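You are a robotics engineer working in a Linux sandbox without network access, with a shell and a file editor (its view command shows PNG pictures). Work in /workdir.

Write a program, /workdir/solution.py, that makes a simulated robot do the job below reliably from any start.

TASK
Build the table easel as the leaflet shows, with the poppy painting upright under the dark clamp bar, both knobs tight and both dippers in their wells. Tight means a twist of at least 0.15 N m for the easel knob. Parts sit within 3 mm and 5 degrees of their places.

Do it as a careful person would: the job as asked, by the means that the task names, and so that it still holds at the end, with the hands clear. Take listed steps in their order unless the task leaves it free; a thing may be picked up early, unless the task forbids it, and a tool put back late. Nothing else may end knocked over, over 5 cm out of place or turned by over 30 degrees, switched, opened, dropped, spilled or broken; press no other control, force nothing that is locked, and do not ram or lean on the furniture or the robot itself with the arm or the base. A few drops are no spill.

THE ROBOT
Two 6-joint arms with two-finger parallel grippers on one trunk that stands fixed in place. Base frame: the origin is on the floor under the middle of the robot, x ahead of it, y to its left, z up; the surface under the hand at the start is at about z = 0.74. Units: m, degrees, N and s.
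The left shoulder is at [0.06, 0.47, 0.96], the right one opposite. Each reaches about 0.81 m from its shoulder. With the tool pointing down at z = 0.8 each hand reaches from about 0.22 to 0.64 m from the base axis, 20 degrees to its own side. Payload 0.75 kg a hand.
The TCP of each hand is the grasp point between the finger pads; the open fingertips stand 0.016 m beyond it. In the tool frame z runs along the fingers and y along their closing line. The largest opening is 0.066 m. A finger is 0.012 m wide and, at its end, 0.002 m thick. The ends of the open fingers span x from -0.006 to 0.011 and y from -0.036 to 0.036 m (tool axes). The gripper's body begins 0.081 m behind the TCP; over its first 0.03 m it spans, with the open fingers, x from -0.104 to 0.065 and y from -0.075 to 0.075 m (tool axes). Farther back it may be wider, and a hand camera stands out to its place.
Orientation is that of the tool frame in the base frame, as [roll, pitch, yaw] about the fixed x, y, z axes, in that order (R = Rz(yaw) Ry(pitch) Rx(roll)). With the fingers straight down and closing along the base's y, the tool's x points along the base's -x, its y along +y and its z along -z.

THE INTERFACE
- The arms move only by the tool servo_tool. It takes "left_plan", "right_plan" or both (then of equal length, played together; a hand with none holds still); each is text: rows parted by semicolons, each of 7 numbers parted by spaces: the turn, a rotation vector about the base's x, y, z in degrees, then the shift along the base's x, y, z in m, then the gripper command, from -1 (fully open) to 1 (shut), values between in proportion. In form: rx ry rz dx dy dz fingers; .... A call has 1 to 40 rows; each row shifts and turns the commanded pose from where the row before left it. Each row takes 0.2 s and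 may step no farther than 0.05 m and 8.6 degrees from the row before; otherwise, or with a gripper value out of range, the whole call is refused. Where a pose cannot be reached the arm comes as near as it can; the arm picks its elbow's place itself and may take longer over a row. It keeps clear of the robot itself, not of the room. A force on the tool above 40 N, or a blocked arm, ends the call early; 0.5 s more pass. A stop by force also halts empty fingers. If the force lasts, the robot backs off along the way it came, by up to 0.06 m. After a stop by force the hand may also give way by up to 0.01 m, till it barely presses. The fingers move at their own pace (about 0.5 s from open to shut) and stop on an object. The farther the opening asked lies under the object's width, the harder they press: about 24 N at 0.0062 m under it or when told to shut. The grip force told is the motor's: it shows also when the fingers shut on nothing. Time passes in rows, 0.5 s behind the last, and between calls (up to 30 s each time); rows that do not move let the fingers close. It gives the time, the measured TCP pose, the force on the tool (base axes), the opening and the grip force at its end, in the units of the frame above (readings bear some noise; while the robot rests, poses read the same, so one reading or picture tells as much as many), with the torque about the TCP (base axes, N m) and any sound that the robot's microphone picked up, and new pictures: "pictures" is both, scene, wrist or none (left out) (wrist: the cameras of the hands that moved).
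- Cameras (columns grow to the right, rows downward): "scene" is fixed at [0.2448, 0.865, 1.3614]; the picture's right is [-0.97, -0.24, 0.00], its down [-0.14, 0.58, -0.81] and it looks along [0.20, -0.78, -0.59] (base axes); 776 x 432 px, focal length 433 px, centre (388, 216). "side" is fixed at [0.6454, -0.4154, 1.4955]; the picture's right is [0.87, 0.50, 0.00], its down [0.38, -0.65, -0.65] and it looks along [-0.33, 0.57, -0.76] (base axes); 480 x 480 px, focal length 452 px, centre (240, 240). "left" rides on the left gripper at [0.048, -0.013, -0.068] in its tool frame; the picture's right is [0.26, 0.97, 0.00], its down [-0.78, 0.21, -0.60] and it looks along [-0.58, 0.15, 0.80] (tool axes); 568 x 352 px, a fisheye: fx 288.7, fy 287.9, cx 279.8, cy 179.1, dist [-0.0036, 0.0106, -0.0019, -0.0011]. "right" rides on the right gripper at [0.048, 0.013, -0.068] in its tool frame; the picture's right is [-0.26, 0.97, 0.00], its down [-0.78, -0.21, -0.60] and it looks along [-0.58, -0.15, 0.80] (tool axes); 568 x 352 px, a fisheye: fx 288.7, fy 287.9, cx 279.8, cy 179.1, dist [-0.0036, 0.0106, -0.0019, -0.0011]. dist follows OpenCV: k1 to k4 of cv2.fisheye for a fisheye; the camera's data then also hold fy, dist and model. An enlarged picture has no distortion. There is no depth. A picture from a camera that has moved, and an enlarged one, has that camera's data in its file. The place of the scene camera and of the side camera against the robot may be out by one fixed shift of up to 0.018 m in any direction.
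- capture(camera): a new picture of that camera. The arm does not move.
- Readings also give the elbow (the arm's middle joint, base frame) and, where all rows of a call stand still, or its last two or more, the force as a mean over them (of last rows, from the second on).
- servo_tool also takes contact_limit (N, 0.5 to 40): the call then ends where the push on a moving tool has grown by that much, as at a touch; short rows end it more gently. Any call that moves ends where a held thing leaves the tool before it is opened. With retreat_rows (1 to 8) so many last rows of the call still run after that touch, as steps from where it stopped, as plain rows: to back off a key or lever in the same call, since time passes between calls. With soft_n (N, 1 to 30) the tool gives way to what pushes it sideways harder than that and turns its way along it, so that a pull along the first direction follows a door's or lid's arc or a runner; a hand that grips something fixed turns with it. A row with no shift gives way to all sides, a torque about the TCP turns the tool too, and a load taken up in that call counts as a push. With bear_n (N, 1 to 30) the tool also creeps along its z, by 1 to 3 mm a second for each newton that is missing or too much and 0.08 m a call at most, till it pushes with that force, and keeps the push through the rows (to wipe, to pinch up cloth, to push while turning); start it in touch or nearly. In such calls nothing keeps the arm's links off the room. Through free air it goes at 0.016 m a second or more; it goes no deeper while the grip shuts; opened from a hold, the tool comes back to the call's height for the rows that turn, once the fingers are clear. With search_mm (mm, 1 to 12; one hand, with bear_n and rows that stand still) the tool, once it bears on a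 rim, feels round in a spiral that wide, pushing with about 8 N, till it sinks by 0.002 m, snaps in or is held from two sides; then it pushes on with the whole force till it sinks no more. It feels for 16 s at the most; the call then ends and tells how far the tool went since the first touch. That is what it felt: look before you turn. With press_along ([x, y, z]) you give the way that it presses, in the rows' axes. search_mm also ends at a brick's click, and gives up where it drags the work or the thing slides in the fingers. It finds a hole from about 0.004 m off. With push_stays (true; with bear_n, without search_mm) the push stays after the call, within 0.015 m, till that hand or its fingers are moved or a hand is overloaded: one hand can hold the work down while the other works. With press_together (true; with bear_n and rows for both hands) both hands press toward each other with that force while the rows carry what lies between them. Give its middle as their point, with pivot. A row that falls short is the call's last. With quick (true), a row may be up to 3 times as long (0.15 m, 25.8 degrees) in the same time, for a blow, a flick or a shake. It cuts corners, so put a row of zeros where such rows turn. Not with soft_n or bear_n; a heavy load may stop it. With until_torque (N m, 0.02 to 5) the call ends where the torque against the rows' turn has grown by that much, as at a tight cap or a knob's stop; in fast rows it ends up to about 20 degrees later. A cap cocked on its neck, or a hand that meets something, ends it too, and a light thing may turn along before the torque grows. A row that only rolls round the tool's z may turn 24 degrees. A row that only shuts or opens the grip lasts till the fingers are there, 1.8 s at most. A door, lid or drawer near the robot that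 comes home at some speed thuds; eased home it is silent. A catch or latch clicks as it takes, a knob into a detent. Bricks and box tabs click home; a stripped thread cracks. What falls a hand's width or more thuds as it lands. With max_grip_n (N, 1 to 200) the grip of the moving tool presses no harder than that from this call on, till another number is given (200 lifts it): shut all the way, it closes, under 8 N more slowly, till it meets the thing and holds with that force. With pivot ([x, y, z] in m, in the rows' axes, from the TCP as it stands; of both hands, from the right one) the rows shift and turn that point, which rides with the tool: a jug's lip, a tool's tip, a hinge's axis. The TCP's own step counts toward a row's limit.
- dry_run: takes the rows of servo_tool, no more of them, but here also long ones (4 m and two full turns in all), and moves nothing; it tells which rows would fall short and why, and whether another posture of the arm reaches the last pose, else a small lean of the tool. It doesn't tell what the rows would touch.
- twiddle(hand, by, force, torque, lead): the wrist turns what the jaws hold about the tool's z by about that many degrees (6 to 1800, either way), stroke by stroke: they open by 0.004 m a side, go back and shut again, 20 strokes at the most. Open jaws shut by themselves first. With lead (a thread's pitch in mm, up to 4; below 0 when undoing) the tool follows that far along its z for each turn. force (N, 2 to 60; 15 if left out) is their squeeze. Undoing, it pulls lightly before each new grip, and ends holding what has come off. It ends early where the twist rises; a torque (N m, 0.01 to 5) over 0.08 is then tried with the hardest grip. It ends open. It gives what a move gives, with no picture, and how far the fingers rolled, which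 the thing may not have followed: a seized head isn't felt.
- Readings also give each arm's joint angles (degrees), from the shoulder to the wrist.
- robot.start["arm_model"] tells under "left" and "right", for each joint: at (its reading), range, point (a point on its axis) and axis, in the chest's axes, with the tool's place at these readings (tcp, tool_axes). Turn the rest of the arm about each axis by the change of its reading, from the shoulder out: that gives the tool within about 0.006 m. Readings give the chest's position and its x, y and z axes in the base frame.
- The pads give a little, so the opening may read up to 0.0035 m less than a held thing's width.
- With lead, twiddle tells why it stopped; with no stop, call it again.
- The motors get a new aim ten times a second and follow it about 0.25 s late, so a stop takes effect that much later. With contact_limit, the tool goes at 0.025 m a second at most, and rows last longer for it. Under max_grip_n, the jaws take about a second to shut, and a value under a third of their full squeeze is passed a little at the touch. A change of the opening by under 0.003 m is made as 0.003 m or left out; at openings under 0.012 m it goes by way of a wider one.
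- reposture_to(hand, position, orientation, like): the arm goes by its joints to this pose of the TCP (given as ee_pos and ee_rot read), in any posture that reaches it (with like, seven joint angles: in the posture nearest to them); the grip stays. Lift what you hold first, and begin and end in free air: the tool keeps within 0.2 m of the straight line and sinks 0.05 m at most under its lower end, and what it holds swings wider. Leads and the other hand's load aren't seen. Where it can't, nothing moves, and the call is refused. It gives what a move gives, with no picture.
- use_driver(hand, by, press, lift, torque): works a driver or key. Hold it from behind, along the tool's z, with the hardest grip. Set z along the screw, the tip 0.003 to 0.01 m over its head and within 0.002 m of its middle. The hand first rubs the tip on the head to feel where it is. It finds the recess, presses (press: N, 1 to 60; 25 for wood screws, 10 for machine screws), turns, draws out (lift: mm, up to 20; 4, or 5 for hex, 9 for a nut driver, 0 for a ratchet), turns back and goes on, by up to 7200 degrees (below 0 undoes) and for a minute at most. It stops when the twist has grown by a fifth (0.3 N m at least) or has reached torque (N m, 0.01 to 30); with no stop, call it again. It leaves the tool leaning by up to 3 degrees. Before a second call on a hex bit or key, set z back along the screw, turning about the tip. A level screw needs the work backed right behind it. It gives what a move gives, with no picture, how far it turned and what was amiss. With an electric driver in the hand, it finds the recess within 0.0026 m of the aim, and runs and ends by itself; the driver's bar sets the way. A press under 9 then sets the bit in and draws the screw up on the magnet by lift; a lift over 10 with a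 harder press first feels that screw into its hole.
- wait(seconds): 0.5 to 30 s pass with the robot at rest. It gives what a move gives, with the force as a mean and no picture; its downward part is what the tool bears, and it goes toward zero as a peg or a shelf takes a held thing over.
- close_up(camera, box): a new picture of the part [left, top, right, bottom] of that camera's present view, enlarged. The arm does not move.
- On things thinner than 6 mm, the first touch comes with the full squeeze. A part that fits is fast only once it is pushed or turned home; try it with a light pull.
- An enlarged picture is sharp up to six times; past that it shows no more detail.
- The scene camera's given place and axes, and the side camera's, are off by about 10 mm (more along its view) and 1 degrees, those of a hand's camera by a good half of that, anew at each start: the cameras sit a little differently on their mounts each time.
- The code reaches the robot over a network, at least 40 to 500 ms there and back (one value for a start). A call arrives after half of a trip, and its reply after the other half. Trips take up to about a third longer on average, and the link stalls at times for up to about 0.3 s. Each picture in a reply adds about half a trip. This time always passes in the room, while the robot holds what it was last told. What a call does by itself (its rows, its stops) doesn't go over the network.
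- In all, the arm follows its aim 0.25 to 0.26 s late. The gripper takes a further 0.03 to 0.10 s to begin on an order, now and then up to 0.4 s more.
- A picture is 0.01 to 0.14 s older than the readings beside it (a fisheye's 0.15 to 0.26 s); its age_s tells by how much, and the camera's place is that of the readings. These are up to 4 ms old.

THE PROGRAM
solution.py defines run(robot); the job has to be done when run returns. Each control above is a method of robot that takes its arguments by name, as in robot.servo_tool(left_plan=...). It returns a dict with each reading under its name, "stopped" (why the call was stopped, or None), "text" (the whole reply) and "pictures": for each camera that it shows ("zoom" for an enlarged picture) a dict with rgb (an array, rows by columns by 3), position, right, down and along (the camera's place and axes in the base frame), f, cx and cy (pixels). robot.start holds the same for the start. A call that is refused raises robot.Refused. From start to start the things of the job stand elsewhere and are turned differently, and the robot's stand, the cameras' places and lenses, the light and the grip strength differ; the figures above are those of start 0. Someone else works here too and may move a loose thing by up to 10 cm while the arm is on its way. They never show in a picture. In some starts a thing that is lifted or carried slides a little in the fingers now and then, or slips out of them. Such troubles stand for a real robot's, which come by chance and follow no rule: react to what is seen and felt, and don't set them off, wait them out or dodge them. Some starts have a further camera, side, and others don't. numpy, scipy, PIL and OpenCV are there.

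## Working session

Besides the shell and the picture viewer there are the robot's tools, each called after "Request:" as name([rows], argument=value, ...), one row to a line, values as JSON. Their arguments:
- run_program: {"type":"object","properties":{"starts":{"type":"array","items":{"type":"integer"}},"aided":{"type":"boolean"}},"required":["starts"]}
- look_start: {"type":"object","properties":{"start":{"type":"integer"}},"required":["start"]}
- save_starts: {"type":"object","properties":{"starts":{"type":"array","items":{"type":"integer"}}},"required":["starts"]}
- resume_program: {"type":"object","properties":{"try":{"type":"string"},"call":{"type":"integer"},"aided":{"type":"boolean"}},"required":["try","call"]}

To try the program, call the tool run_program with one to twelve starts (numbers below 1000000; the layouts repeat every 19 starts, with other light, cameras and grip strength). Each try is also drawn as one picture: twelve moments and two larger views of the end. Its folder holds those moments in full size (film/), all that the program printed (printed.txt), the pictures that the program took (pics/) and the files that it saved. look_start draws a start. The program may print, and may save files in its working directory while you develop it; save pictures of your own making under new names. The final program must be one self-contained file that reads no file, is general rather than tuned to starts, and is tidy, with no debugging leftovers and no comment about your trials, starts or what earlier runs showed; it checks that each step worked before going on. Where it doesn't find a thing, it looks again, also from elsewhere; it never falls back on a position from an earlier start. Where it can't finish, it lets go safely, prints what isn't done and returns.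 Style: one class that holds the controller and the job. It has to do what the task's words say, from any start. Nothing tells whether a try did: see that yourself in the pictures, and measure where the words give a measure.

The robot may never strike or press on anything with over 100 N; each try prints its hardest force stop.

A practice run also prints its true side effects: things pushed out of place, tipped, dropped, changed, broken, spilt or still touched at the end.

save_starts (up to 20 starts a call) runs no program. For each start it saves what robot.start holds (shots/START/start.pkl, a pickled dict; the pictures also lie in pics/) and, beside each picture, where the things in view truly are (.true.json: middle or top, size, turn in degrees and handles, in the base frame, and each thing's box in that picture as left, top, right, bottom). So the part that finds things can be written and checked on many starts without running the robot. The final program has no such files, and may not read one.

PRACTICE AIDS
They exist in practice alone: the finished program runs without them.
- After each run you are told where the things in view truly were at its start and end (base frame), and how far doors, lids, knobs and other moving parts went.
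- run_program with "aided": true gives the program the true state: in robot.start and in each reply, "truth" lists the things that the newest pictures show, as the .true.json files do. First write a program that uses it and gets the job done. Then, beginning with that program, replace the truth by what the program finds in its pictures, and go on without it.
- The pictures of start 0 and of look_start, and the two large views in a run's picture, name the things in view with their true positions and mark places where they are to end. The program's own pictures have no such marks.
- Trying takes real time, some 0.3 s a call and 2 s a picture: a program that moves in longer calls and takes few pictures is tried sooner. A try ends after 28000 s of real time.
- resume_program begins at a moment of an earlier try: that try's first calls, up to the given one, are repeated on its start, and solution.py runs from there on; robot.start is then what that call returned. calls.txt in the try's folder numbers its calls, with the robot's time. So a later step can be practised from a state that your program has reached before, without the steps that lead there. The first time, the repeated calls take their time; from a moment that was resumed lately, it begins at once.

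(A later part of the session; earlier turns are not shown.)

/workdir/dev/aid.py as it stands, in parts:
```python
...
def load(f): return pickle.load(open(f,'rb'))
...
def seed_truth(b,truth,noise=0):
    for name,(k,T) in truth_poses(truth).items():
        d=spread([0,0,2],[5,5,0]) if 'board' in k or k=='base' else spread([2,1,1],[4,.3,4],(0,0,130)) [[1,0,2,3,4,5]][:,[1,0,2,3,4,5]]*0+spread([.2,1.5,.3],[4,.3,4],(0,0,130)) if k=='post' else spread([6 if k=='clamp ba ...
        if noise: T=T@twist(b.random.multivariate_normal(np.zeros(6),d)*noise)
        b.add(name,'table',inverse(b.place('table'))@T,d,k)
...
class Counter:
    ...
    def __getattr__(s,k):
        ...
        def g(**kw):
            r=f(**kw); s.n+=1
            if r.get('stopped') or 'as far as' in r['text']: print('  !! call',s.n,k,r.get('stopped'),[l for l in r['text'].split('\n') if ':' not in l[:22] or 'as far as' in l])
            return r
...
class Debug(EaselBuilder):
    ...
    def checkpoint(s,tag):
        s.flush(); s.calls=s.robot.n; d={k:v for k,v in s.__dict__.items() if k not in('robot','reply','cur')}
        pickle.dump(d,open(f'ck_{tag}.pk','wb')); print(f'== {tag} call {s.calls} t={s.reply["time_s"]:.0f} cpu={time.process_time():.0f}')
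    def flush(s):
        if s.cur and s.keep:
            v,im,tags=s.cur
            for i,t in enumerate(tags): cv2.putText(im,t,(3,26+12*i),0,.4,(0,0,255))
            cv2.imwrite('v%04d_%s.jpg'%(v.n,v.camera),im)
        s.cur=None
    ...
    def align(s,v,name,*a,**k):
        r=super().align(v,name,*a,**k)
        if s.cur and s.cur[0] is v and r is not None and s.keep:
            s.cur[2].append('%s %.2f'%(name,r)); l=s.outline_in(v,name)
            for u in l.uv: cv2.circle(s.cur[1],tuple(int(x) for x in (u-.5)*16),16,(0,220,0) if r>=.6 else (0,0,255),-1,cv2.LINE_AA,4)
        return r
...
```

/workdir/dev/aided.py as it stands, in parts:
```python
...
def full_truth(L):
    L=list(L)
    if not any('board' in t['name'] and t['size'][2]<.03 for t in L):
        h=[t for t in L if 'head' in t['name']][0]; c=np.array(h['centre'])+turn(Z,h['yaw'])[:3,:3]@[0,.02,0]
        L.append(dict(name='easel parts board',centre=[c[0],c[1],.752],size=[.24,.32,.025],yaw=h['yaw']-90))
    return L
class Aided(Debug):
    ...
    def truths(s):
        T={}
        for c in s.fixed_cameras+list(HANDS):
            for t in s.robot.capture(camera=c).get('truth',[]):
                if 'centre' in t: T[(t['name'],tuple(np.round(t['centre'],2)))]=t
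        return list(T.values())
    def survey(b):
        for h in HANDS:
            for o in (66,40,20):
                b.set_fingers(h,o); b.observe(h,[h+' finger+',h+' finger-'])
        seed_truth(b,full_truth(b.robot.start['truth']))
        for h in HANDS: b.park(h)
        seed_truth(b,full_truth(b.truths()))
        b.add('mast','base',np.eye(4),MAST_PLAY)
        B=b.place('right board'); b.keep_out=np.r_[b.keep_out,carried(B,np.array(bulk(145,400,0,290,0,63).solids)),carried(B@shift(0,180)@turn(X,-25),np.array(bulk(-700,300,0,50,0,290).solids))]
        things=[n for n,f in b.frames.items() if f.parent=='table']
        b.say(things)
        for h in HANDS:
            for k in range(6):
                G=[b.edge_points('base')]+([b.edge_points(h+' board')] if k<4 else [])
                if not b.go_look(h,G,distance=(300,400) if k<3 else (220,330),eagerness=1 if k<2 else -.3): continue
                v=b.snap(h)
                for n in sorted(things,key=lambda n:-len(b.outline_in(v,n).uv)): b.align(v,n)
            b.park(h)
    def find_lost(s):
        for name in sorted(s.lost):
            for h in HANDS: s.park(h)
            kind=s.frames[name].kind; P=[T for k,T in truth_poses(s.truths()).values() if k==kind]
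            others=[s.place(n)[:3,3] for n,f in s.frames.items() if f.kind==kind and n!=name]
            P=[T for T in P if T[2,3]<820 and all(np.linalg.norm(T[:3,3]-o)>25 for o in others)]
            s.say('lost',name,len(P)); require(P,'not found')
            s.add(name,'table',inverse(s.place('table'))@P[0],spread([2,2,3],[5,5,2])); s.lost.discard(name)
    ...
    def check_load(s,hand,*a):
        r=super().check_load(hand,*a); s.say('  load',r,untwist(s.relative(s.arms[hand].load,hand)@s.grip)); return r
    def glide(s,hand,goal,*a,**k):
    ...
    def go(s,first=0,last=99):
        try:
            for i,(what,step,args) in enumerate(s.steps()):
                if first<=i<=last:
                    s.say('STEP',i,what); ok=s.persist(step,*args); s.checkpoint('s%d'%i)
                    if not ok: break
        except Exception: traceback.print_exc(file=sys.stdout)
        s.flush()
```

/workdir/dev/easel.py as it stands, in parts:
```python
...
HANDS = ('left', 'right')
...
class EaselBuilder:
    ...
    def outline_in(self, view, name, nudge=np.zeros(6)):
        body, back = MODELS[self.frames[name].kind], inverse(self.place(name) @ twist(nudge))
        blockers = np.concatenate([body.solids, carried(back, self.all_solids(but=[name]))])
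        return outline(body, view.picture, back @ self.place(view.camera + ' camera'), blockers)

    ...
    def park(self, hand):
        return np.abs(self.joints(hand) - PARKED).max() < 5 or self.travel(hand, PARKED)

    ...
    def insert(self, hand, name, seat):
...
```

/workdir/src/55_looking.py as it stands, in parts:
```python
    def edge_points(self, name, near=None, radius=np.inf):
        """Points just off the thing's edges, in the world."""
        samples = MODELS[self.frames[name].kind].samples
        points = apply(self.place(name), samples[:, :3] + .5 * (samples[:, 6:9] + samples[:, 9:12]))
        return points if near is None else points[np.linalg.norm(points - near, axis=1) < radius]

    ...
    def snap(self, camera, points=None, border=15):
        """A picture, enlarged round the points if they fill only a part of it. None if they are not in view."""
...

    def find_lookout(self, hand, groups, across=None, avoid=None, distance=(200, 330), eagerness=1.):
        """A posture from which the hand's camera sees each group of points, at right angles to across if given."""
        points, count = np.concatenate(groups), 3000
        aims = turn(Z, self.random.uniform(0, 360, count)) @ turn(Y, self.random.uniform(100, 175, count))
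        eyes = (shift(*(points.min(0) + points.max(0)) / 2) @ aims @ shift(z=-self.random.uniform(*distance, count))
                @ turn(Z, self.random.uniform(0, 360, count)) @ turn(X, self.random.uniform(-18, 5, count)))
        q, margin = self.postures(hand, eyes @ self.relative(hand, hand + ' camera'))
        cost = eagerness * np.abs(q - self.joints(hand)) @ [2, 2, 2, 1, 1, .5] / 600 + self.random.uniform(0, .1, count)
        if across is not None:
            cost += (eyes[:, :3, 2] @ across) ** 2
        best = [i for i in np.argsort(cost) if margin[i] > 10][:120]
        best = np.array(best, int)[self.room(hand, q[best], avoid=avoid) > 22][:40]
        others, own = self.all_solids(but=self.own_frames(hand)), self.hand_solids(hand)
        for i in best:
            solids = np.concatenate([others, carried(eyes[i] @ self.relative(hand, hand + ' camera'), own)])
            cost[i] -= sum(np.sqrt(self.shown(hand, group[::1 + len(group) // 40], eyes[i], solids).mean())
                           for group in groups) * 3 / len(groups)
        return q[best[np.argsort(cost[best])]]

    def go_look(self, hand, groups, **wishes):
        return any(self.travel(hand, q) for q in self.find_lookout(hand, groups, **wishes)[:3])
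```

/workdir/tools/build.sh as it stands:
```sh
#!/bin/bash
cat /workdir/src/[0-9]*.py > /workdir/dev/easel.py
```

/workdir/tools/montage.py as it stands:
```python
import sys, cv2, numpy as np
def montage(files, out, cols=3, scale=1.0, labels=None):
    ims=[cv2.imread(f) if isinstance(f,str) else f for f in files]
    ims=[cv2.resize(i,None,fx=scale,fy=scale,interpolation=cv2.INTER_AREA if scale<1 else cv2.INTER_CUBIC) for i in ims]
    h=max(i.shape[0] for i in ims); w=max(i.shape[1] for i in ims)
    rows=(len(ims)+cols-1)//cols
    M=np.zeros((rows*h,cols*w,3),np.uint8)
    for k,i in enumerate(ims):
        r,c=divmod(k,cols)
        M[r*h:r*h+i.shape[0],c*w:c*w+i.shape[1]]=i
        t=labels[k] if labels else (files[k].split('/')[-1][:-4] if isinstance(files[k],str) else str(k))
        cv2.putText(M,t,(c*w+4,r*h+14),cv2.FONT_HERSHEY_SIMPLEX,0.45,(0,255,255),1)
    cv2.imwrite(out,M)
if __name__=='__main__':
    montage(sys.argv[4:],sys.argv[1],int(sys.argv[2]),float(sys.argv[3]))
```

```bash
cd /workdir; python - <<'E'
def sub(p,a,b):
    s=open(p).read(); assert a in s,(p,a); open(p,'w').write(s.replace(a,b))
def between(p,a,b,new):
    s=open(p).read(); i=s.index(a); j=s.index(b,i) if b else len(s); open(p,'w').write(s[:i]+new+s[j:])
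sub('src/55_looking.py',"distance=(200, 330), eagerness=1.):","distance=(200, 330), pitch=(100, 175), eagerness=1.):")
sub('src/55_looking.py',"self.random.uniform(100, 175, count)","self.random.uniform(*pitch, count)")
between('dev/aided.py',"        for h in HANDS:\n            for k in range(6):","    def find_lost","""        for c in b.fixed_cameras:
            b.snap(c)
            for n in ('left board','base','right board'): b.snap(c,b.edge_points(n),40)
        for h in HANDS:
            for k in range(5):
                G=([b.edge_points('base')] if k>1 else [])+([b.edge_points(h+' board')] if k<4 else [])
                if not b.go_look(h,G,distance=(300,400) if k<4 else (220,330),pitch=(135,178),eagerness=1 if k<1 else -.3): continue
                v=b.snap(h)
                for n in sorted(things,key=lambda n:-len(b.outline_in(v,n).uv)): b.align(v,n)
            b.park(h)
        pickle.dump(dict(start=b.robot.start,views=b.record,truth=L),open('views.pk','wb')); b.record=None
    record=None
    def view(s,camera,picture):
        if s.record is not None: s.record.append((camera,picture,{k:v for k,v in s.reply.items() if k not in('pictures','truth')}))
        return super().view(camera,picture)
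""")
sub('dev/aided.py',"        seed_truth(b,full_truth(b.truths()))\n","        L=full_truth(b.truths()); seed_truth(b,L)\n")
sub('dev/aided.py',"    def survey(b):\n","    def survey(b):\n        b.record=[]\n")
sub('dev/aided.py',"        s.flush()\n","        s.flush()\n        for h in HANDS: s.park(h)\n        print('\\n'*700)\n")
between('dev/aid.py',"            if r.get('stopped') or","            return r","""            odd=[l for l in r['text'].split('\\n') if (':' not in l[:22] and 'joints allow' not in l and 'hardest press' not in l or 'as far as' in l or 'sound' in l or 'hear' in l) and k in('servo_tool','wait')]
            if r.get('stopped') or 'as far as' in r['text'] or 'leant' in r['text'] or any(w in r['text'] for w in('thud','crack','click','sound')): print('  !! call',s.n,k,r.get('stopped'),[l for l in odd if l!=r.get('stopped')])
""")
sub('dev/aid.py',"if k not in('robot','reply','cur')","if k not in('robot','reply','cur','record')")
E
tools/build.sh; cat > solution.py <<'E'
import sys; sys.path.insert(0,'/workdir/dev')
from aided import *
def run(robot):
    b=Aided(robot); b.survey(); b.checkpoint('surveyed'); b.go()
E
cd dev; python -c "import aided"; python - <<'E'
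import pickle
s=pickle.load(open('/workdir/shots/0/start.pkl','rb')); print(type(s),list(s)); print(s['text'][:1500])
E
df -h /workdir | tail -1; du -sh /workdir/runs/024*
```

```text
<class 'dict'> ['stopped', 'text', 'time_s', 'left_ee_pos', 'left_ee_rot', 'left_force', 'left_ft_torque', 'left_gripper_width', 'left_grasp_force', 'left_joint angles', 'left_elbow', 'right_ee_pos', 'right_ee_rot', 'right_force', 'right_ft_torque', 'right_gripper_width', 'right_grasp_force', 'right_joint angles', 'right_elbow', 'chest position', 'chest axes', 'pictures', 'arm_model']
time_s: 0.0
left_ee_pos: [0.4809, 0.3527, 0.9914]
left_ee_rot: [179.9, -0.6, -180.0]
left_force: [0.9, -0.2, 0.3]
left_ft_torque: [0.03, -0.02, 0.02]
left_gripper_width: 0.066
left_grasp_force: 0.0
left_joint angles: [15.6, 16.4, 0.0, 81.1, 0.1, 83.1, 15.5]
left_elbow: [0.197, 0.432, 1.2311]
right_ee_pos: [0.3369, -0.1081, 1.0488]
right_ee_rot: [-179.4, -0.4, 180.0]
right_force: [-0.9, 0.8, -0.5]
right_ft_torque: [-0.01, 0.03, -0.01]
right_gripper_width: 0.066
right_grasp_force: 0.0
right_joint angles: [52.6, 20.2, 0.0, 64.5, 0.0, 96.0, 52.5]
right_elbow: [0.1571, -0.3428, 1.221]
chest position: [-0.0, -0.0001, 0.9601]
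chest axes: [[1.0, 0.0004, 0.0], [-0.0004, 1.0, 0.0], [0.0, 0.0, 1.0]]
/dev/vda        252G  2.2G   79G   3% /
107M	/workdir/runs/024_start11
```

Request:
run_program(starts=[0,1,2,3,5,7,8,9,14,15,16,17], aided=true)

```text
start 0: the program ran to its end; ended at 642 s after 338 calls; force stops 0; side effects: none; picture: runs/025_start0/film.png
truly, at the start (base frame, m): easel base middle [0.443, 0.13, 0.773], turned -85.0 degrees; easel post middle [0.405, 0.495, 0.773], turned -90.0 degrees; water dipper middle [0.284, -0.076, 0.769], turned -92.0 degrees; easel post middle [0.405, 0.445, 0.773], turned -90.0 degrees; water dipper middle [0.281, -0.166, 0.769], turned -92.0 degrees; easel ledge middle [0.356, -0.123, 0.776], turned -92.0 degrees; poppy painting middle [0.533, -0.128, 0.824], turned -92.0 degrees; easel clamp bar middle [0.475, -0.118, 0.764], turned -82.0 degrees; easel head rail middle [0.405, 0.385, 0.772], turned 0.0 degrees; easel knob middle [0.456, 0.314, 0.758], turned -57.0 degrees; easel knob middle [0.517, 0.289, 0.758], turned 86.0 degrees; easel parts board middle [0.405, 0.405, 0.752], turned -90.0 degrees; easel parts board middle [0.398, -0.125, 0.759], turned -92.0 degrees; easel leaflet middle [0.714, 0.2, 0.873], turned -96.0 degrees
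truly, at the end (base frame, m): easel base middle [0.337, 0.155, 0.773], turned -75.0 degrees; easel post middle [0.347, 0.235, 0.896], turned -75.0 degrees; water dipper middle [0.284, -0.076, 0.769], turned -92.0 degrees; easel post middle [0.386, 0.09, 0.896], turned -165.0 degrees; water dipper middle [0.281, -0.166, 0.769], turned -92.0 degrees; easel ledge middle [0.345, 0.156, 0.815], turned -75.0 degrees; poppy painting middle [0.356, 0.159, 0.893], turned -75.0 degrees; easel clamp bar middle [0.475, -0.118, 0.764], turned -83.0 degrees; easel head rail middle [0.405, 0.385, 0.772], turned 0.0 degrees; easel knob middle [0.456, 0.314, 0.758], turned -57.0 degrees; easel knob middle [0.517, 0.289, 0.758], turned 86.0 degrees; easel parts board middle [0.405, 0.405, 0.752], turned -90.0 degrees
ue [ 1.31 -1.01 -0.71 -1.66  0.09  0.43]
[305]   load True [ 1.3  -0.89 -0.7  -1.9   0.06  0.45]
[308]   inspect True [0.32 0.44 0.31 0.62 0.53 0.77]
[311]   inspect True [0.27 0.36 0.27 0.51 0.43 0.66]
[314]   load True [ 1.2   0.28 -0.51 -1.42 -0.01  0.34]
[321]   load True [ 1.14 -0.51 -0.5  -1.68 -0.03  0.36]
[324]   lowered [ 0.86  0.64  0.13 -0.86  0.5   2.68] [-2.7, -3.4, 3.6]
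[331]   inspect True [0.25 0.41 0.27 1.39 0.33 1.21]
[331]   seated True [-0.42 -0.08 -0.03  0.18  0.53  0.87]
== s4 call 331 t=627 cpu=58
[331] STEP 5 clamp bar
[331] pick {'name': 'clamp bar', 'hand': 'left', 'skew': '-10', 'twin': '0', 'grip': '102', 'ease': 0.61, 'merit': 1.5} [-67.2   -3.9   24.44] [ 0.77  0.   -0.64]
setback: the left arm found no clear way
[332] pick {'name': 'clamp bar', 'hand': 'left', 'skew': '-10', 'twin': '0', 'grip': '103', 'ease': 0.57, 'merit': 1.46} [-68.43  -3.9   23.6 ] [ 0.87  0.   -0.5 ]
setback: the left arm found no clear way
[333] pick {'name': 'clamp bar', 'hand': 'left', 'skew': '-10', 'twin': '0', 'grip': '103', 'ease': 0.59, 'merit': 1.47} [-68.43  -3.9   23.6 ] [ 0.87  0.   -0.5 ]
setback: the left arm found no clear way
[334] pick {'name': 'clamp bar', 'hand': 'left', 'skew': '0', 'twin': '0', 'grip': '51', 'ease': 0.69, 'merit': 1.47} [-89.43  -3.9   23.6 ] [ 0.87  0.   -0.5 ]
setback: the left arm found no clear way
[335] pick {'name': 'clamp bar', 'hand': 'left', 'skew': '-10', 'twin': '0', 'grip': '103', 'ease': 0.55, 'merit': 1.43} [-68.43  -3.9   23.6 ] [ 0.87  0.   -0.5 ]
setback: the left arm found no clear way
[336] pick {'name': 'clamp bar', 'hand': 'left', 'skew': '20', 'twin': '0', 'grip': '3', 'ease': 0.4, 'merit': 1.48} [-90.6   -3.9   16.43] [ 0.5  -0.   -0.87]
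setback: the left arm found no clear way
== s5 call 337 t=636 cpu=59

start 1: the program ran to its end; ended at 410 s after 200 calls; force stops 0; side effects: none; picture: runs/025_start1/film.png
truly, at the start (base frame, m): easel base middle [0.513, 0.148, 0.773], turned -82.0 degrees; easel post middle [0.49, 0.511, 0.773], turned -82.0 degrees; water dipper middle [0.385, -0.093, 0.769], turned -84.0 degrees; easel post middle [0.497, 0.462, 0.773], turned -82.0 degrees; water dipper middle [0.394, -0.183, 0.769], turned -84.0 degrees; easel ledge middle [0.462, -0.131, 0.776], turned -84.0 degrees; poppy painting middle [0.638, -0.114, 0.824], turned -84.0 degrees; easel clamp bar middle [0.54, -0.123, 0.771], turned -84.0 degrees; easel head rail middle [0.505, 0.402, 0.772], turned 8.0 degrees; easel knob middle [0.545, 0.343, 0.758], turned -166.0 degrees; easel knob middle [0.623, 0.35, 0.758], turned -82.0 degrees; easel parts board middle [0.504, -0.127, 0.759], turned -84.0 degrees; easel parts board middle [0.503, 0.422, 0.752], turned -82.0 degrees
truly, at the end (base frame, m): easel base middle [0.459, 0.162, 0.773], turned 15.0 degrees; easel post middle [0.379, 0.171, 0.896], turned -75.0 degrees; water dipper middle [0.385, -0.093, 0.769], turned -84.0 degrees; easel post middle [0.524, 0.21, 0.896], turned -165.0 degrees; water dipper middle [0.394, -0.183, 0.769], turned -84.0 degrees; easel ledge middle [0.462, -0.131, 0.776], turned -84.0 degrees; poppy painting middle [0.638, -0.114, 0.824], turned -84.0 degrees; easel clamp bar middle [0.54, -0.123, 0.771], turned -84.0 degrees; easel head rail middle [0.505, 0.402, 0.772], turned 8.0 degrees; easel knob middle [0.545, 0.343, 0.758], turned -166.0 degrees; easel knob middle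 [0.623, 0.35, 0.758], turned -82.0 degrees
  0.78]
[165]   load True [-0.51 -0.31 -0.17 -1.1   0.22  0.96]
[168]   inspect True [0.29 0.29 0.83 0.68 1.13 0.75]
[171]   inspect True [0.27 0.25 0.73 0.43 0.74 0.62]
[175]   load True [-1.12 -1.06 -0.24 -2.59  0.16 -0.01]
[179]   load True [-1.11 -1.25 -0.4  -2.48  0.21 -0.29]
[184]   load True [-1.2  -0.4  -0.18 -2.57  0.18 -0.24]
[186]   lowered [-0.18  0.62 -0.31 -1.75  2.24  0.71] [-4.8, 6.6, 10.6]
[193]   inspect True [0.54 0.2  0.53 0.43 0.92 0.68]
[193]   seated True [-0.02 -0.09  0.01  0.06  0.01 -0.63]
== s2 call 193 t=395 cpu=35
[193] STEP 3 ledge
[193] pick {'name': 'ledge', 'hand': 'left', 'skew': '0', 'twin': '0', 'grip': '50', 'ease': 1.37, 'merit': 2.28} [-96.2   -6.9   15.44] [ 0.77  0.   -0.64]
setback: the left arm found no clear way
[195] pick {'name': 'ledge', 'hand': 'left', 'skew': '0', 'twin': '0', 'grip': '24', 'ease': 1.39, 'merit': 2.27} [-106.2    -6.9    15.44] [ 0.77  0.   -0.64]
setback: the left arm found no clear way
[196] pick {'name': 'ledge', 'hand': 'left', 'skew': '0', 'twin': '0', 'grip': '24', 'ease': 1.39, 'merit': 2.28} [-106.2    -6.9    15.44] [ 0.77  0.   -0.64]
setback: the left arm found no clear way
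[197] pick {'name': 'ledge', 'hand': 'left', 'skew': '0', 'twin': '0', 'grip': '24', 'ease': 1.33, 'merit': 2.22} [-106.2    -6.9    15.44] [ 0.77  0.   -0.64]
setback: the left arm found no clear way
[198] pick {'name': 'ledge', 'hand': 'left', 'skew': '0', 'twin': '0', 'grip': '24', 'ease': 1.32, 'merit': 2.21} [-106.2    -6.9    15.44] [ 0.77  0.   -0.64]
setback: the left arm found no clear way
[199] pick {'name': 'ledge', 'hand': 'left', 'skew': '0', 'twin': '0', 'grip': '24', 'ease': 1.33, 'merit': 2.22} [-106.2    -6.9    15.44] [ 0.77  0.   -0.64]
setback: the left arm found no clear way
== s3 call 200 t=410 cpu=35

start 2: the program ran to its end; ended at 1265 s after 553 calls; force stops 0; side effects: easel painting is still touched; picture: runs/025_start2/film.png
truly, at the start (base frame, m): easel base middle [0.548, 0.116, 0.773], turned -94.0 degrees; easel post middle [0.549, 0.481, 0.773], turned -85.0 degrees; water dipper middle [0.426, -0.039, 0.769], turned 160.0 degrees; easel post middle [0.553, 0.432, 0.773], turned -85.0 degrees; water dipper middle [0.437, -0.159, 0.769], turned 147.0 degrees; easel ledge middle [0.511, -0.135, 0.776], turned -89.0 degrees; poppy painting middle [0.688, -0.131, 0.824], turned -89.0 degrees; easel clamp bar middle [0.623, -0.168, 0.768], turned 81.0 degrees; easel head rail middle [0.558, 0.372, 0.772], turned 5.0 degrees; easel knob middle [0.558, 0.322, 0.758], turned 116.0 degrees; easel knob middle [0.674, 0.314, 0.758], turned -85.0 degrees; easel parts board middle [0.553, -0.134, 0.759], turned -89.0 degrees; easel parts board middle [0.557, 0.392, 0.752], turned -85.0 degrees
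truly, at the end (base frame, m): easel base middle [0.435, 0.159, 0.773], turned -10.0 degrees; easel post middle [0.366, 0.202, 0.896], turned 170.0 degrees; water dipper middle [0.483, 0.006, 0.769], turned 141.0 degrees; easel post middle [0.514, 0.176, 0.896], turned 170.0 degrees; water dipper middle [0.455, -0.111, 0.769], turned 129.0 degrees; easel ledge middle [0.436, 0.167, 0.815], turned -10.0 degrees; poppy painting middle [0.368, 0.445, 1.111], turned -5.0 degrees; easel clamp bar middle [0.629, -0.181, 0.768], turned 62.0 degrees; easel head rail middle [0.559, 0.374, 0.772], turned 5.0 degrees; easel knob middle [0.558, 0.323, 0.758], turned 116.0 degrees; easel knob middle [0.674, 0.314, 0.758], turned -86.0 degrees
painting
[433] pick {'name': 'painting', 'hand': 'right', 'skew': '-26', 'twin': '0', 'grip': '230', 'ease': 0.82, 'merit': 0.82} [105.29  -0.   141.9 ] [-0.87  0.   -0.5 ]
[445]   closed [25.95 -0.21 -0.26 -1.1   3.61  1.26] 8.4
[448]   load False [13.   -0.21  0.02 -1.1   2.25  1.51]
[448] handover right
[452]   load False [13.   -0.21  0.02 -1.1   2.25  1.51]
setback: the painting is not where it was seen
[457] handover right
[461]   load False [13.   -0.21  0.02 -1.1   2.25  1.51]
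setback: the painting is not where it was seen
[466] handover right
[470]   load True [-0.   -2.14  4.09  8.39 -0.32  5.39]
setback: the painting is not where it was seen
[478] handover right
[482]   load True [  3.28 -27.84   3.65 -11.56   2.98  28.96]
setback: the painting is not where it was seen
[487] handover right
[491]   load False [  3.28 -27.84   3.65 -11.56   2.98  28.96]
setback: the painting has moved
[495] handover right
[499]   load False [  0.23 -28.63  -0.22   0.52  -0.23  27.18]
[509]   closed [ 0.16 -0.12 -0.12 -0.89  0.07  0.45] 3.0
[514]   load True [-0.23  0.89  0.12 -1.12  0.07  0.  ]
[517]   load True [-0.27 -0.24  0.13 -0.96  0.13 -0.02]
[519]   load True [-0.31 -0.19  0.26 -0.9   0.15  0.37]
[522]   inspect False [ 0.38  2.92  0.65 10.01  1.08  2.32]
[525]   inspect False [ 0.38  2.92  0.61 10.    0.92  2.32]
[528]   inspect True [0.32 0.3  0.37 0.55 0.64 0.79]
[531]   inspect False [0.3  0.29 0.36 0.54 0.63 0.78]
[534]   inspect False [0.3  0.29 0.36 0.54 0.62 0.78]
[537]   inspect False [0.3  0.29 0.36 0.54 0.62 0.77]
[542]   load True [0.05 1.74 0.07 2.19 0.67 2.31]
[547]   load False [0.05 1.74 0.07 2.19 0.67 2.31]
[551]   lowered [-0.33 -0.05 -0.02  0.18 -1.47 29.67] [-0.5, -0.4, -3.7]
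setback: the painting caught on its way down
== s4 call 551 t=1249 cpu=86

start 3: the program ran to its end; ended at 337 s after 84 calls; force stops 0; side effects: none; picture: runs/025_start3/film.png
truly, at the start (base frame, m): easel base middle [0.57, 0.044, 0.773], turned 93.0 degrees; easel post middle [0.518, 0.404, 0.773], turned -93.0 degrees; water dipper middle [0.38, -0.173, 0.769], turned -87.0 degrees; easel post middle [0.515, 0.354, 0.773], turned -93.0 degrees; water dipper middle [0.377, -0.065, 0.76], turned 44.0 degrees; easel ledge middle [0.455, -0.215, 0.776], turned -87.0 degrees; poppy painting middle [0.632, -0.207, 0.824], turned -87.0 degrees; easel clamp bar middle [0.533, -0.211, 0.771], turned -87.0 degrees; easel head rail middle [0.511, 0.294, 0.772], turned -3.0 degrees; easel knob middle [0.471, 0.178, 0.754], turned 22.0 degrees; easel knob middle [0.617, 0.22, 0.758], turned -93.0 degrees; easel parts board middle [0.497, -0.213, 0.759], turned -87.0 degrees
truly, at the end (base frame, m): easel base middle [0.57, 0.044, 0.773], turned 93.0 degrees; easel post middle [0.518, 0.404, 0.773], turned -93.0 degrees; water dipper middle [0.38, -0.173, 0.769], turned -87.0 degrees; easel post middle [0.515, 0.354, 0.773], turned -93.0 degrees; water dipper middle [0.377, -0.065, 0.76], turned 44.0 degrees; easel ledge middle [0.455, -0.215, 0.776], turned -87.0 degrees; poppy painting middle [0.632, -0.207, 0.824], turned -87.0 degrees; easel clamp bar middle [0.533, -0.211, 0.771], turned -87.0 degrees; easel head rail middle [0.511, 0.294, 0.772], turned -3.0 degrees; easel knob middle [0.471, 0.178, 0.754], turned 22.0 degrees; easel knob middle [0.617, 0.22, 0.758], turned -93.0 degrees
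[24] ['base', 'post 1', 'dipper 1', 'post 2', 'dipper 2', 'ledge', 'painting', 'clamp bar', 'head rail', 'knob 1', 'knob 2', 'right board', 'left board']
== surveyed call 78 t=151 cpu=4
[78] STEP 0 base
[78] pick {'merit': -10.62, 'name': 'base', 'hand': 'left', 'twin': '0', 'grip': '41', 'skew': '0'} [ 75.   -16.56  18.2 ] [-0.   -0.64 -0.77]
setback: the left arm found no clear way
[79] pick {'merit': -10.54, 'name': 'base', 'hand': 'left', 'twin': '0', 'grip': '41', 'skew': '0'} [ 75.   -16.56  18.2 ] [-0.   -0.64 -0.77]
setback: the left arm found no clear way
[80] pick {'merit': -10.7, 'name': 'base', 'hand': 'left', 'twin': '0', 'grip': '41', 'skew': '0'} [ 75.   -16.56  18.2 ] [-0.   -0.64 -0.77]
setback: the left arm found no clear way
[81] pick {'merit': -10.55, 'name': 'base', 'hand': 'left', 'twin': '0', 'grip': '41', 'skew': '0'} [ 75.   -16.56  18.2 ] [-0.   -0.64 -0.77]
setback: the left arm found no clear way
[82] pick {'merit': -10.78, 'name': 'base', 'hand': 'left', 'twin': '0', 'grip': '41', 'skew': '0'} [ 75.   -16.56  18.2 ] [-0.   -0.64 -0.77]
setback: the left arm found no clear way
[83] pick {'merit': -10.63, 'name': 'base', 'hand': 'left', 'twin': '0', 'grip': '41', 'skew': '0'} [ 75.   -16.56  18.2 ] [-0.   -0.64 -0.77]
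setback: the left arm found no clear way
== s0 call 84 t=337 cpu=427

start 5: the program ran to its end; ended at 390 s after 201 calls; force stops 0; side effects: none; picture: runs/025_start5/film.png
truly, at the start (base frame, m): easel base middle [0.57, 0.032, 0.773], turned -92.0 degrees; easel post middle [0.505, 0.395, 0.773], turned -90.0 degrees; water dipper middle [0.382, -0.166, 0.769], turned 64.0 degrees; easel post middle [0.505, 0.345, 0.773], turned -90.0 degrees; water dipper middle [0.396, -0.263, 0.769], turned -86.0 degrees; easel ledge middle [0.466, -0.213, 0.776], turned -86.0 degrees; poppy painting middle [0.643, -0.202, 0.824], turned -86.0 degrees; easel clamp bar middle [0.587, -0.195, 0.765], turned -98.0 degrees; easel head rail middle [0.505, 0.285, 0.772], turned 0.0 degrees; easel knob middle [0.387, 0.157, 0.749], turned -68.0 degrees; easel knob middle [0.615, 0.217, 0.758], turned -90.0 degrees; easel parts board middle [0.508, -0.21, 0.759], turned -86.0 degrees; easel parts board middle [0.505, 0.305, 0.752], turned -90.0 degrees
truly, at the end (base frame, m): easel base middle [0.408, 0.029, 0.773], turned 0.0 degrees; easel post middle [0.332, 0.059, 0.896], turned -180.0 degrees; water dipper middle [0.382, -0.166, 0.769], turned 64.0 degrees; easel post middle [0.483, 0.059, 0.896], turned -90.0 degrees; water dipper middle [0.396, -0.263, 0.769], turned -86.0 degrees; easel ledge middle [0.466, -0.213, 0.776], turned -86.0 degrees; poppy painting middle [0.643, -0.202, 0.824], turned -86.0 degrees; easel clamp bar middle [0.587, -0.195, 0.765], turned -98.0 degrees; easel head rail middle [0.505, 0.285, 0.772], turned 0.0 degrees; easel knob middle [0.387, 0.157, 0.749], turned -68.0 degrees; easel knob middle [0.615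, 0.217, 0.758], turned -90.0 degrees
.24 -0.17 -0.02  2.1 ]
[124]   inspect True [0.4  0.48 1.21 1.09 1.19 1.06]
[127]   inspect True [0.29 0.26 0.79 0.39 0.71 0.77]
[130]   load True [ 0.24 -0.16  0.05  0.58  0.06  2.32]
[134]   load True [ 0.19 -0.28  0.09  0.59  0.08  2.44]
[139]   load True [ 0.15 -0.01  0.2   0.57  0.09  2.47]
[141]   lowered [-0.18  0.67  0.18 -2.42  0.42  0.18] [-5.2, 9.5, 8.4]
[148]   inspect True [0.33 0.31 0.43 0.47 0.58 1.38]
[148]   seated True [ 0.05 -0.04 -0.   -0.02 -0.06  0.46]
== s1 call 148 t=296 cpu=70
[148] STEP 2 post
[148] pick {'name': 'post 1', 'hand': 'left', 'skew': '0', 'twin': '3', 'grip': '21', 'ease': 1.36, 'merit': 2.81} [  4.61   0.   129.87] [-0.94 -0.   -0.34]
[158]   closed [ 0.13  0.25  0.25 -0.02 -0.67 -0.27] 14.8
[161]   load False [ 0.    0.25 -0.   -0.02 -0.   -0.27]
[164]   load False [ 0.    0.25  0.   -0.02  0.   -0.27]
[166]   load False [-0.    0.25  0.   -0.02  0.   -0.27]
[169]   inspect True [0.68 2.05 0.91 3.74 1.25 3.31]
[172]   inspect True [0.37 1.19 0.87 1.73 0.54 1.55]
[175]   inspect True [0.16 0.46 0.68 0.66 0.21 0.58]
[178]   load False [ 0.1   0.36  0.2  -0.73 -0.17  0.51]
[186]   load False [ 0.1   0.36  0.2  -0.73 -0.17  0.51]
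[191]   load False [ 0.1   0.36  0.2  -0.73 -0.17  0.51]
[193]   lowered [-0.27  0.75 -0.14 -2.7  -0.75  0.23] [-6.3, 6.3, 8.1]
[200]   inspect True [0.24 0.4  0.5  0.78 0.49 1.  ]
[200]   seated True [ 0.05 -0.05  0.03 -0.01 -0.1   0.65]
== s2 call 200 t=380 cpu=72
[200] STEP 3 ledge
setback: no grip can bring the ledge to its place
setback: no grip can bring the ledge to its place
setback: no grip can bring the ledge to its place
setback: no grip can bring the ledge to its place
setback: no grip can bring the ledge to its place
setback: no grip can bring the ledge to its place
== s3 call 200 t=380 cpu=75

start 7: the program ran to its end; ended at 651 s after 346 calls; force stops 0; side effects: none; picture: runs/025_start7/film.png
truly, at the start (base frame, m): easel base middle [0.482, 0.009, 0.773], turned 99.0 degrees; easel post middle [0.455, 0.345, 0.773], turned -90.0 degrees; water dipper middle [0.341, -0.151, 0.769], turned 15.0 degrees; easel post middle [0.455, 0.295, 0.773], turned -90.0 degrees; water dipper middle [0.326, -0.337, 0.769], turned 88.0 degrees; easel ledge middle [0.413, -0.255, 0.776], turned -90.0 degrees; poppy painting middle [0.59, -0.255, 0.824], turned -90.0 degrees; easel clamp bar middle [0.491, -0.255, 0.771], turned -90.0 degrees; easel head rail middle [0.455, 0.235, 0.772], turned 0.0 degrees; easel knob middle [0.335, 0.124, 0.754], turned 93.0 degrees; easel knob middle [0.565, 0.167, 0.758], turned -90.0 degrees; easel parts board middle [0.455, -0.255, 0.759], turned -90.0 degrees; easel parts board middle [0.455, 0.255, 0.752], turned -90.0 degrees
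truly, at the end (base frame, m): easel base middle [0.375, -0.03, 0.773], turned 90.0 degrees; easel post middle [0.345, 0.045, 0.896], turned 180.0 degrees; water dipper middle [0.341, -0.151, 0.769], turned 15.0 degrees; easel post middle [0.344, -0.105, 0.896], turned 180.0 degrees; water dipper middle [0.326, -0.337, 0.769], turned 88.0 degrees; easel ledge middle [0.366, -0.031, 0.815], turned 90.0 degrees; poppy painting middle [0.59, -0.255, 0.824], turned -90.0 degrees; easel clamp bar middle [0.491, -0.255, 0.771], turned -90.0 degrees; easel head rail middle [0.455, 0.235, 0.772], turned 0.0 degrees; easel knob middle [0.335, 0.124, 0.754], turned 93.0 degrees; easel knob middle [0.565, 0.167, 0.758], turned -90.0 degrees
27 0.9  0.87 0.43]
[257]   load True [ 0.44  0.51  0.01  0.13  0.34 -1.25]
[268]   load True [ 0.39  0.98  0.02  0.14  0.33 -1.17]
[273]   load True [ 0.33  1.06  0.07  0.2   0.32 -1.21]
[281]   load True [ 0.18  0.98  0.13  0.21  0.28 -1.24]
[283]   lowered [-0.05  0.37  0.32  0.32 -0.55  1.14] [-5.8, 5.1, 7.1]
[290]   inspect True [0.54 0.36 0.35 0.31 0.42 0.72]
[290]   seated True [ 0.16 -0.08 -0.08 -0.31  0.07  0.72]
== s3 call 290 t=565 cpu=80
[290] STEP 4 painting
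[290] pick {'name': 'painting', 'hand': 'right', 'skew': '-10', 'twin': '0', 'grip': '97', 'ease': 1.1, 'merit': 2.57} [  3.  -0. 146.] [ 0.  0. -1.]
setback: the painting is not where it was seen
[300] lost painting 1
[300] pick {'name': 'painting', 'hand': 'right', 'skew': '-10', 'twin': '0', 'grip': '97', 'ease': 1.1, 'merit': 2.57} [  3.  -0. 146.] [ 0.  0. -1.]
setback: the painting is not where it was seen
[310] lost painting 1
[310] pick {'name': 'painting', 'hand': 'right', 'skew': '-10', 'twin': '0', 'grip': '97', 'ease': 1.07, 'merit': 2.53} [  3.  -0. 146.] [ 0.  0. -1.]
setback: the painting is not where it was seen
[320] lost painting 1
[320] pick {'name': 'painting', 'hand': 'right', 'skew': '-10', 'twin': '0', 'grip': '97', 'ease': 1.12, 'merit': 2.59} [  3.  -0. 146.] [ 0.  0. -1.]
setback: the painting is not where it was seen
[330] lost painting 1
[330] pick {'name': 'painting', 'hand': 'right', 'skew': '-10', 'twin': '0', 'grip': '97', 'ease': 1.05, 'merit': 2.51} [  3.  -0. 146.] [ 0.  0. -1.]
setback: the painting is not where it was seen
[340] lost painting 1
[340] pick {'name': 'painting', 'hand': 'right', 'skew': '-10', 'twin': '0', 'grip': '97', 'ease': 1.08, 'merit': 2.55} [  3.  -0. 146.] [ 0.  0. -1.]
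setback: the painting is not where it was seen
== s4 call 345 t=646 cpu=82

start 8: the program ran to its end; ended at 999 s after 546 calls; force stops 0; side effects: easel knob0 on the floor; picture: runs/025_start8/film.png
truly, at the start (base frame, m): easel base middle [0.473, 0.043, 0.773], turned -89.0 degrees; easel post middle [0.415, 0.436, 0.773], turned -91.0 degrees; water dipper middle [0.291, -0.11, 0.769], turned 129.0 degrees; easel post middle [0.414, 0.386, 0.773], turned -91.0 degrees; water dipper middle [0.304, -0.203, 0.769], turned 99.0 degrees; easel ledge middle [0.369, -0.214, 0.776], turned -89.0 degrees; poppy painting middle [0.546, -0.212, 0.824], turned -89.0 degrees; easel clamp bar middle [0.447, -0.213, 0.771], turned -89.0 degrees; easel head rail middle [0.413, 0.326, 0.772], turned -1.0 degrees; easel knob middle [0.428, 0.174, 0.749], turned 68.0 degrees; easel knob middle [0.522, 0.256, 0.758], turned -91.0 degrees; easel parts board middle [0.411, -0.214, 0.759], turned -89.0 degrees; easel parts board middle [0.413, 0.346, 0.752], turned -91.0 degrees; easel leaflet middle [0.715, 0.002, 0.873], turned -96.0 degrees
truly, at the end (base frame, m): easel base middle [0.37, 0.02, 0.773], turned 90.0 degrees; easel post middle [0.34, -0.056, 0.896], turned 180.0 degrees; water dipper middle [0.298, -0.112, 0.769], turned 130.0 degrees; easel post middle [0.34, 0.095, 0.896], turned 180.0 degrees; water dipper middle [0.313, -0.205, 0.769], turned 100.0 degrees; easel ledge middle [0.362, 0.02, 0.815], turned 90.0 degrees; poppy painting middle [0.351, 0.017, 0.893], turned 90.0 degrees; easel clamp bar middle [0.33, 0.018, 0.971], turned 90.0 degrees; easel head rail middle [0.317, 0.019, 1.011], turned 90.0 degrees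; easel knob middle [0.427, -0.098, 0.014], turned -166.0 degrees; easel knob middle [0.522, 0.256, 0.758], turned -91.0 degrees
]   load True [ 0.34 -1.03  0.52 -0.12  0.05 -0.9 ]
[441]   lowered [ 0.25 -0.97  0.21  1.82  1.22 -0.37] [0.1, -2.6, 10.3]
[448]   inspect True [0.62 0.28 0.28 0.37 0.41 0.61]
[448]   seated True [ 0.34  0.01  0.04 -0.15 -0.42  0.61]
== s6 call 448 t=824 cpu=69
[448] STEP 7 knob
[448] pick {'name': 'knob 1', 'hand': 'left', 'skew': '0', 'twin': '2', 'grip': '9', 'ease': 1.18, 'merit': 1.6} [-0.35  0.   20.4 ] [-0.5  -0.   -0.87]
[459]   closed [ 0.32 -0.05  0.12  0.6  -0.47 -1.49] 26.3
[462]   load True [ 0.7  -0.17 -0.26  0.57  0.38 -1.1 ]
[465]   load True [ 0.68 -1.72 -0.24  0.57  0.38 -0.62]
[467]   load True [ 0.7  -1.74 -0.24  0.55  0.4  -0.6 ]
[470]   inspect True [0.61 0.55 1.93 0.91 0.6  0.51]
[473]   inspect False [0.61 0.55 1.93 0.87 0.59 0.5 ]
[476]   inspect True [0.56 0.49 1.93 0.48 0.54 0.48]
[479]   load True [ 0.35 -1.93 -0.05  0.78  0.31 -0.9 ]
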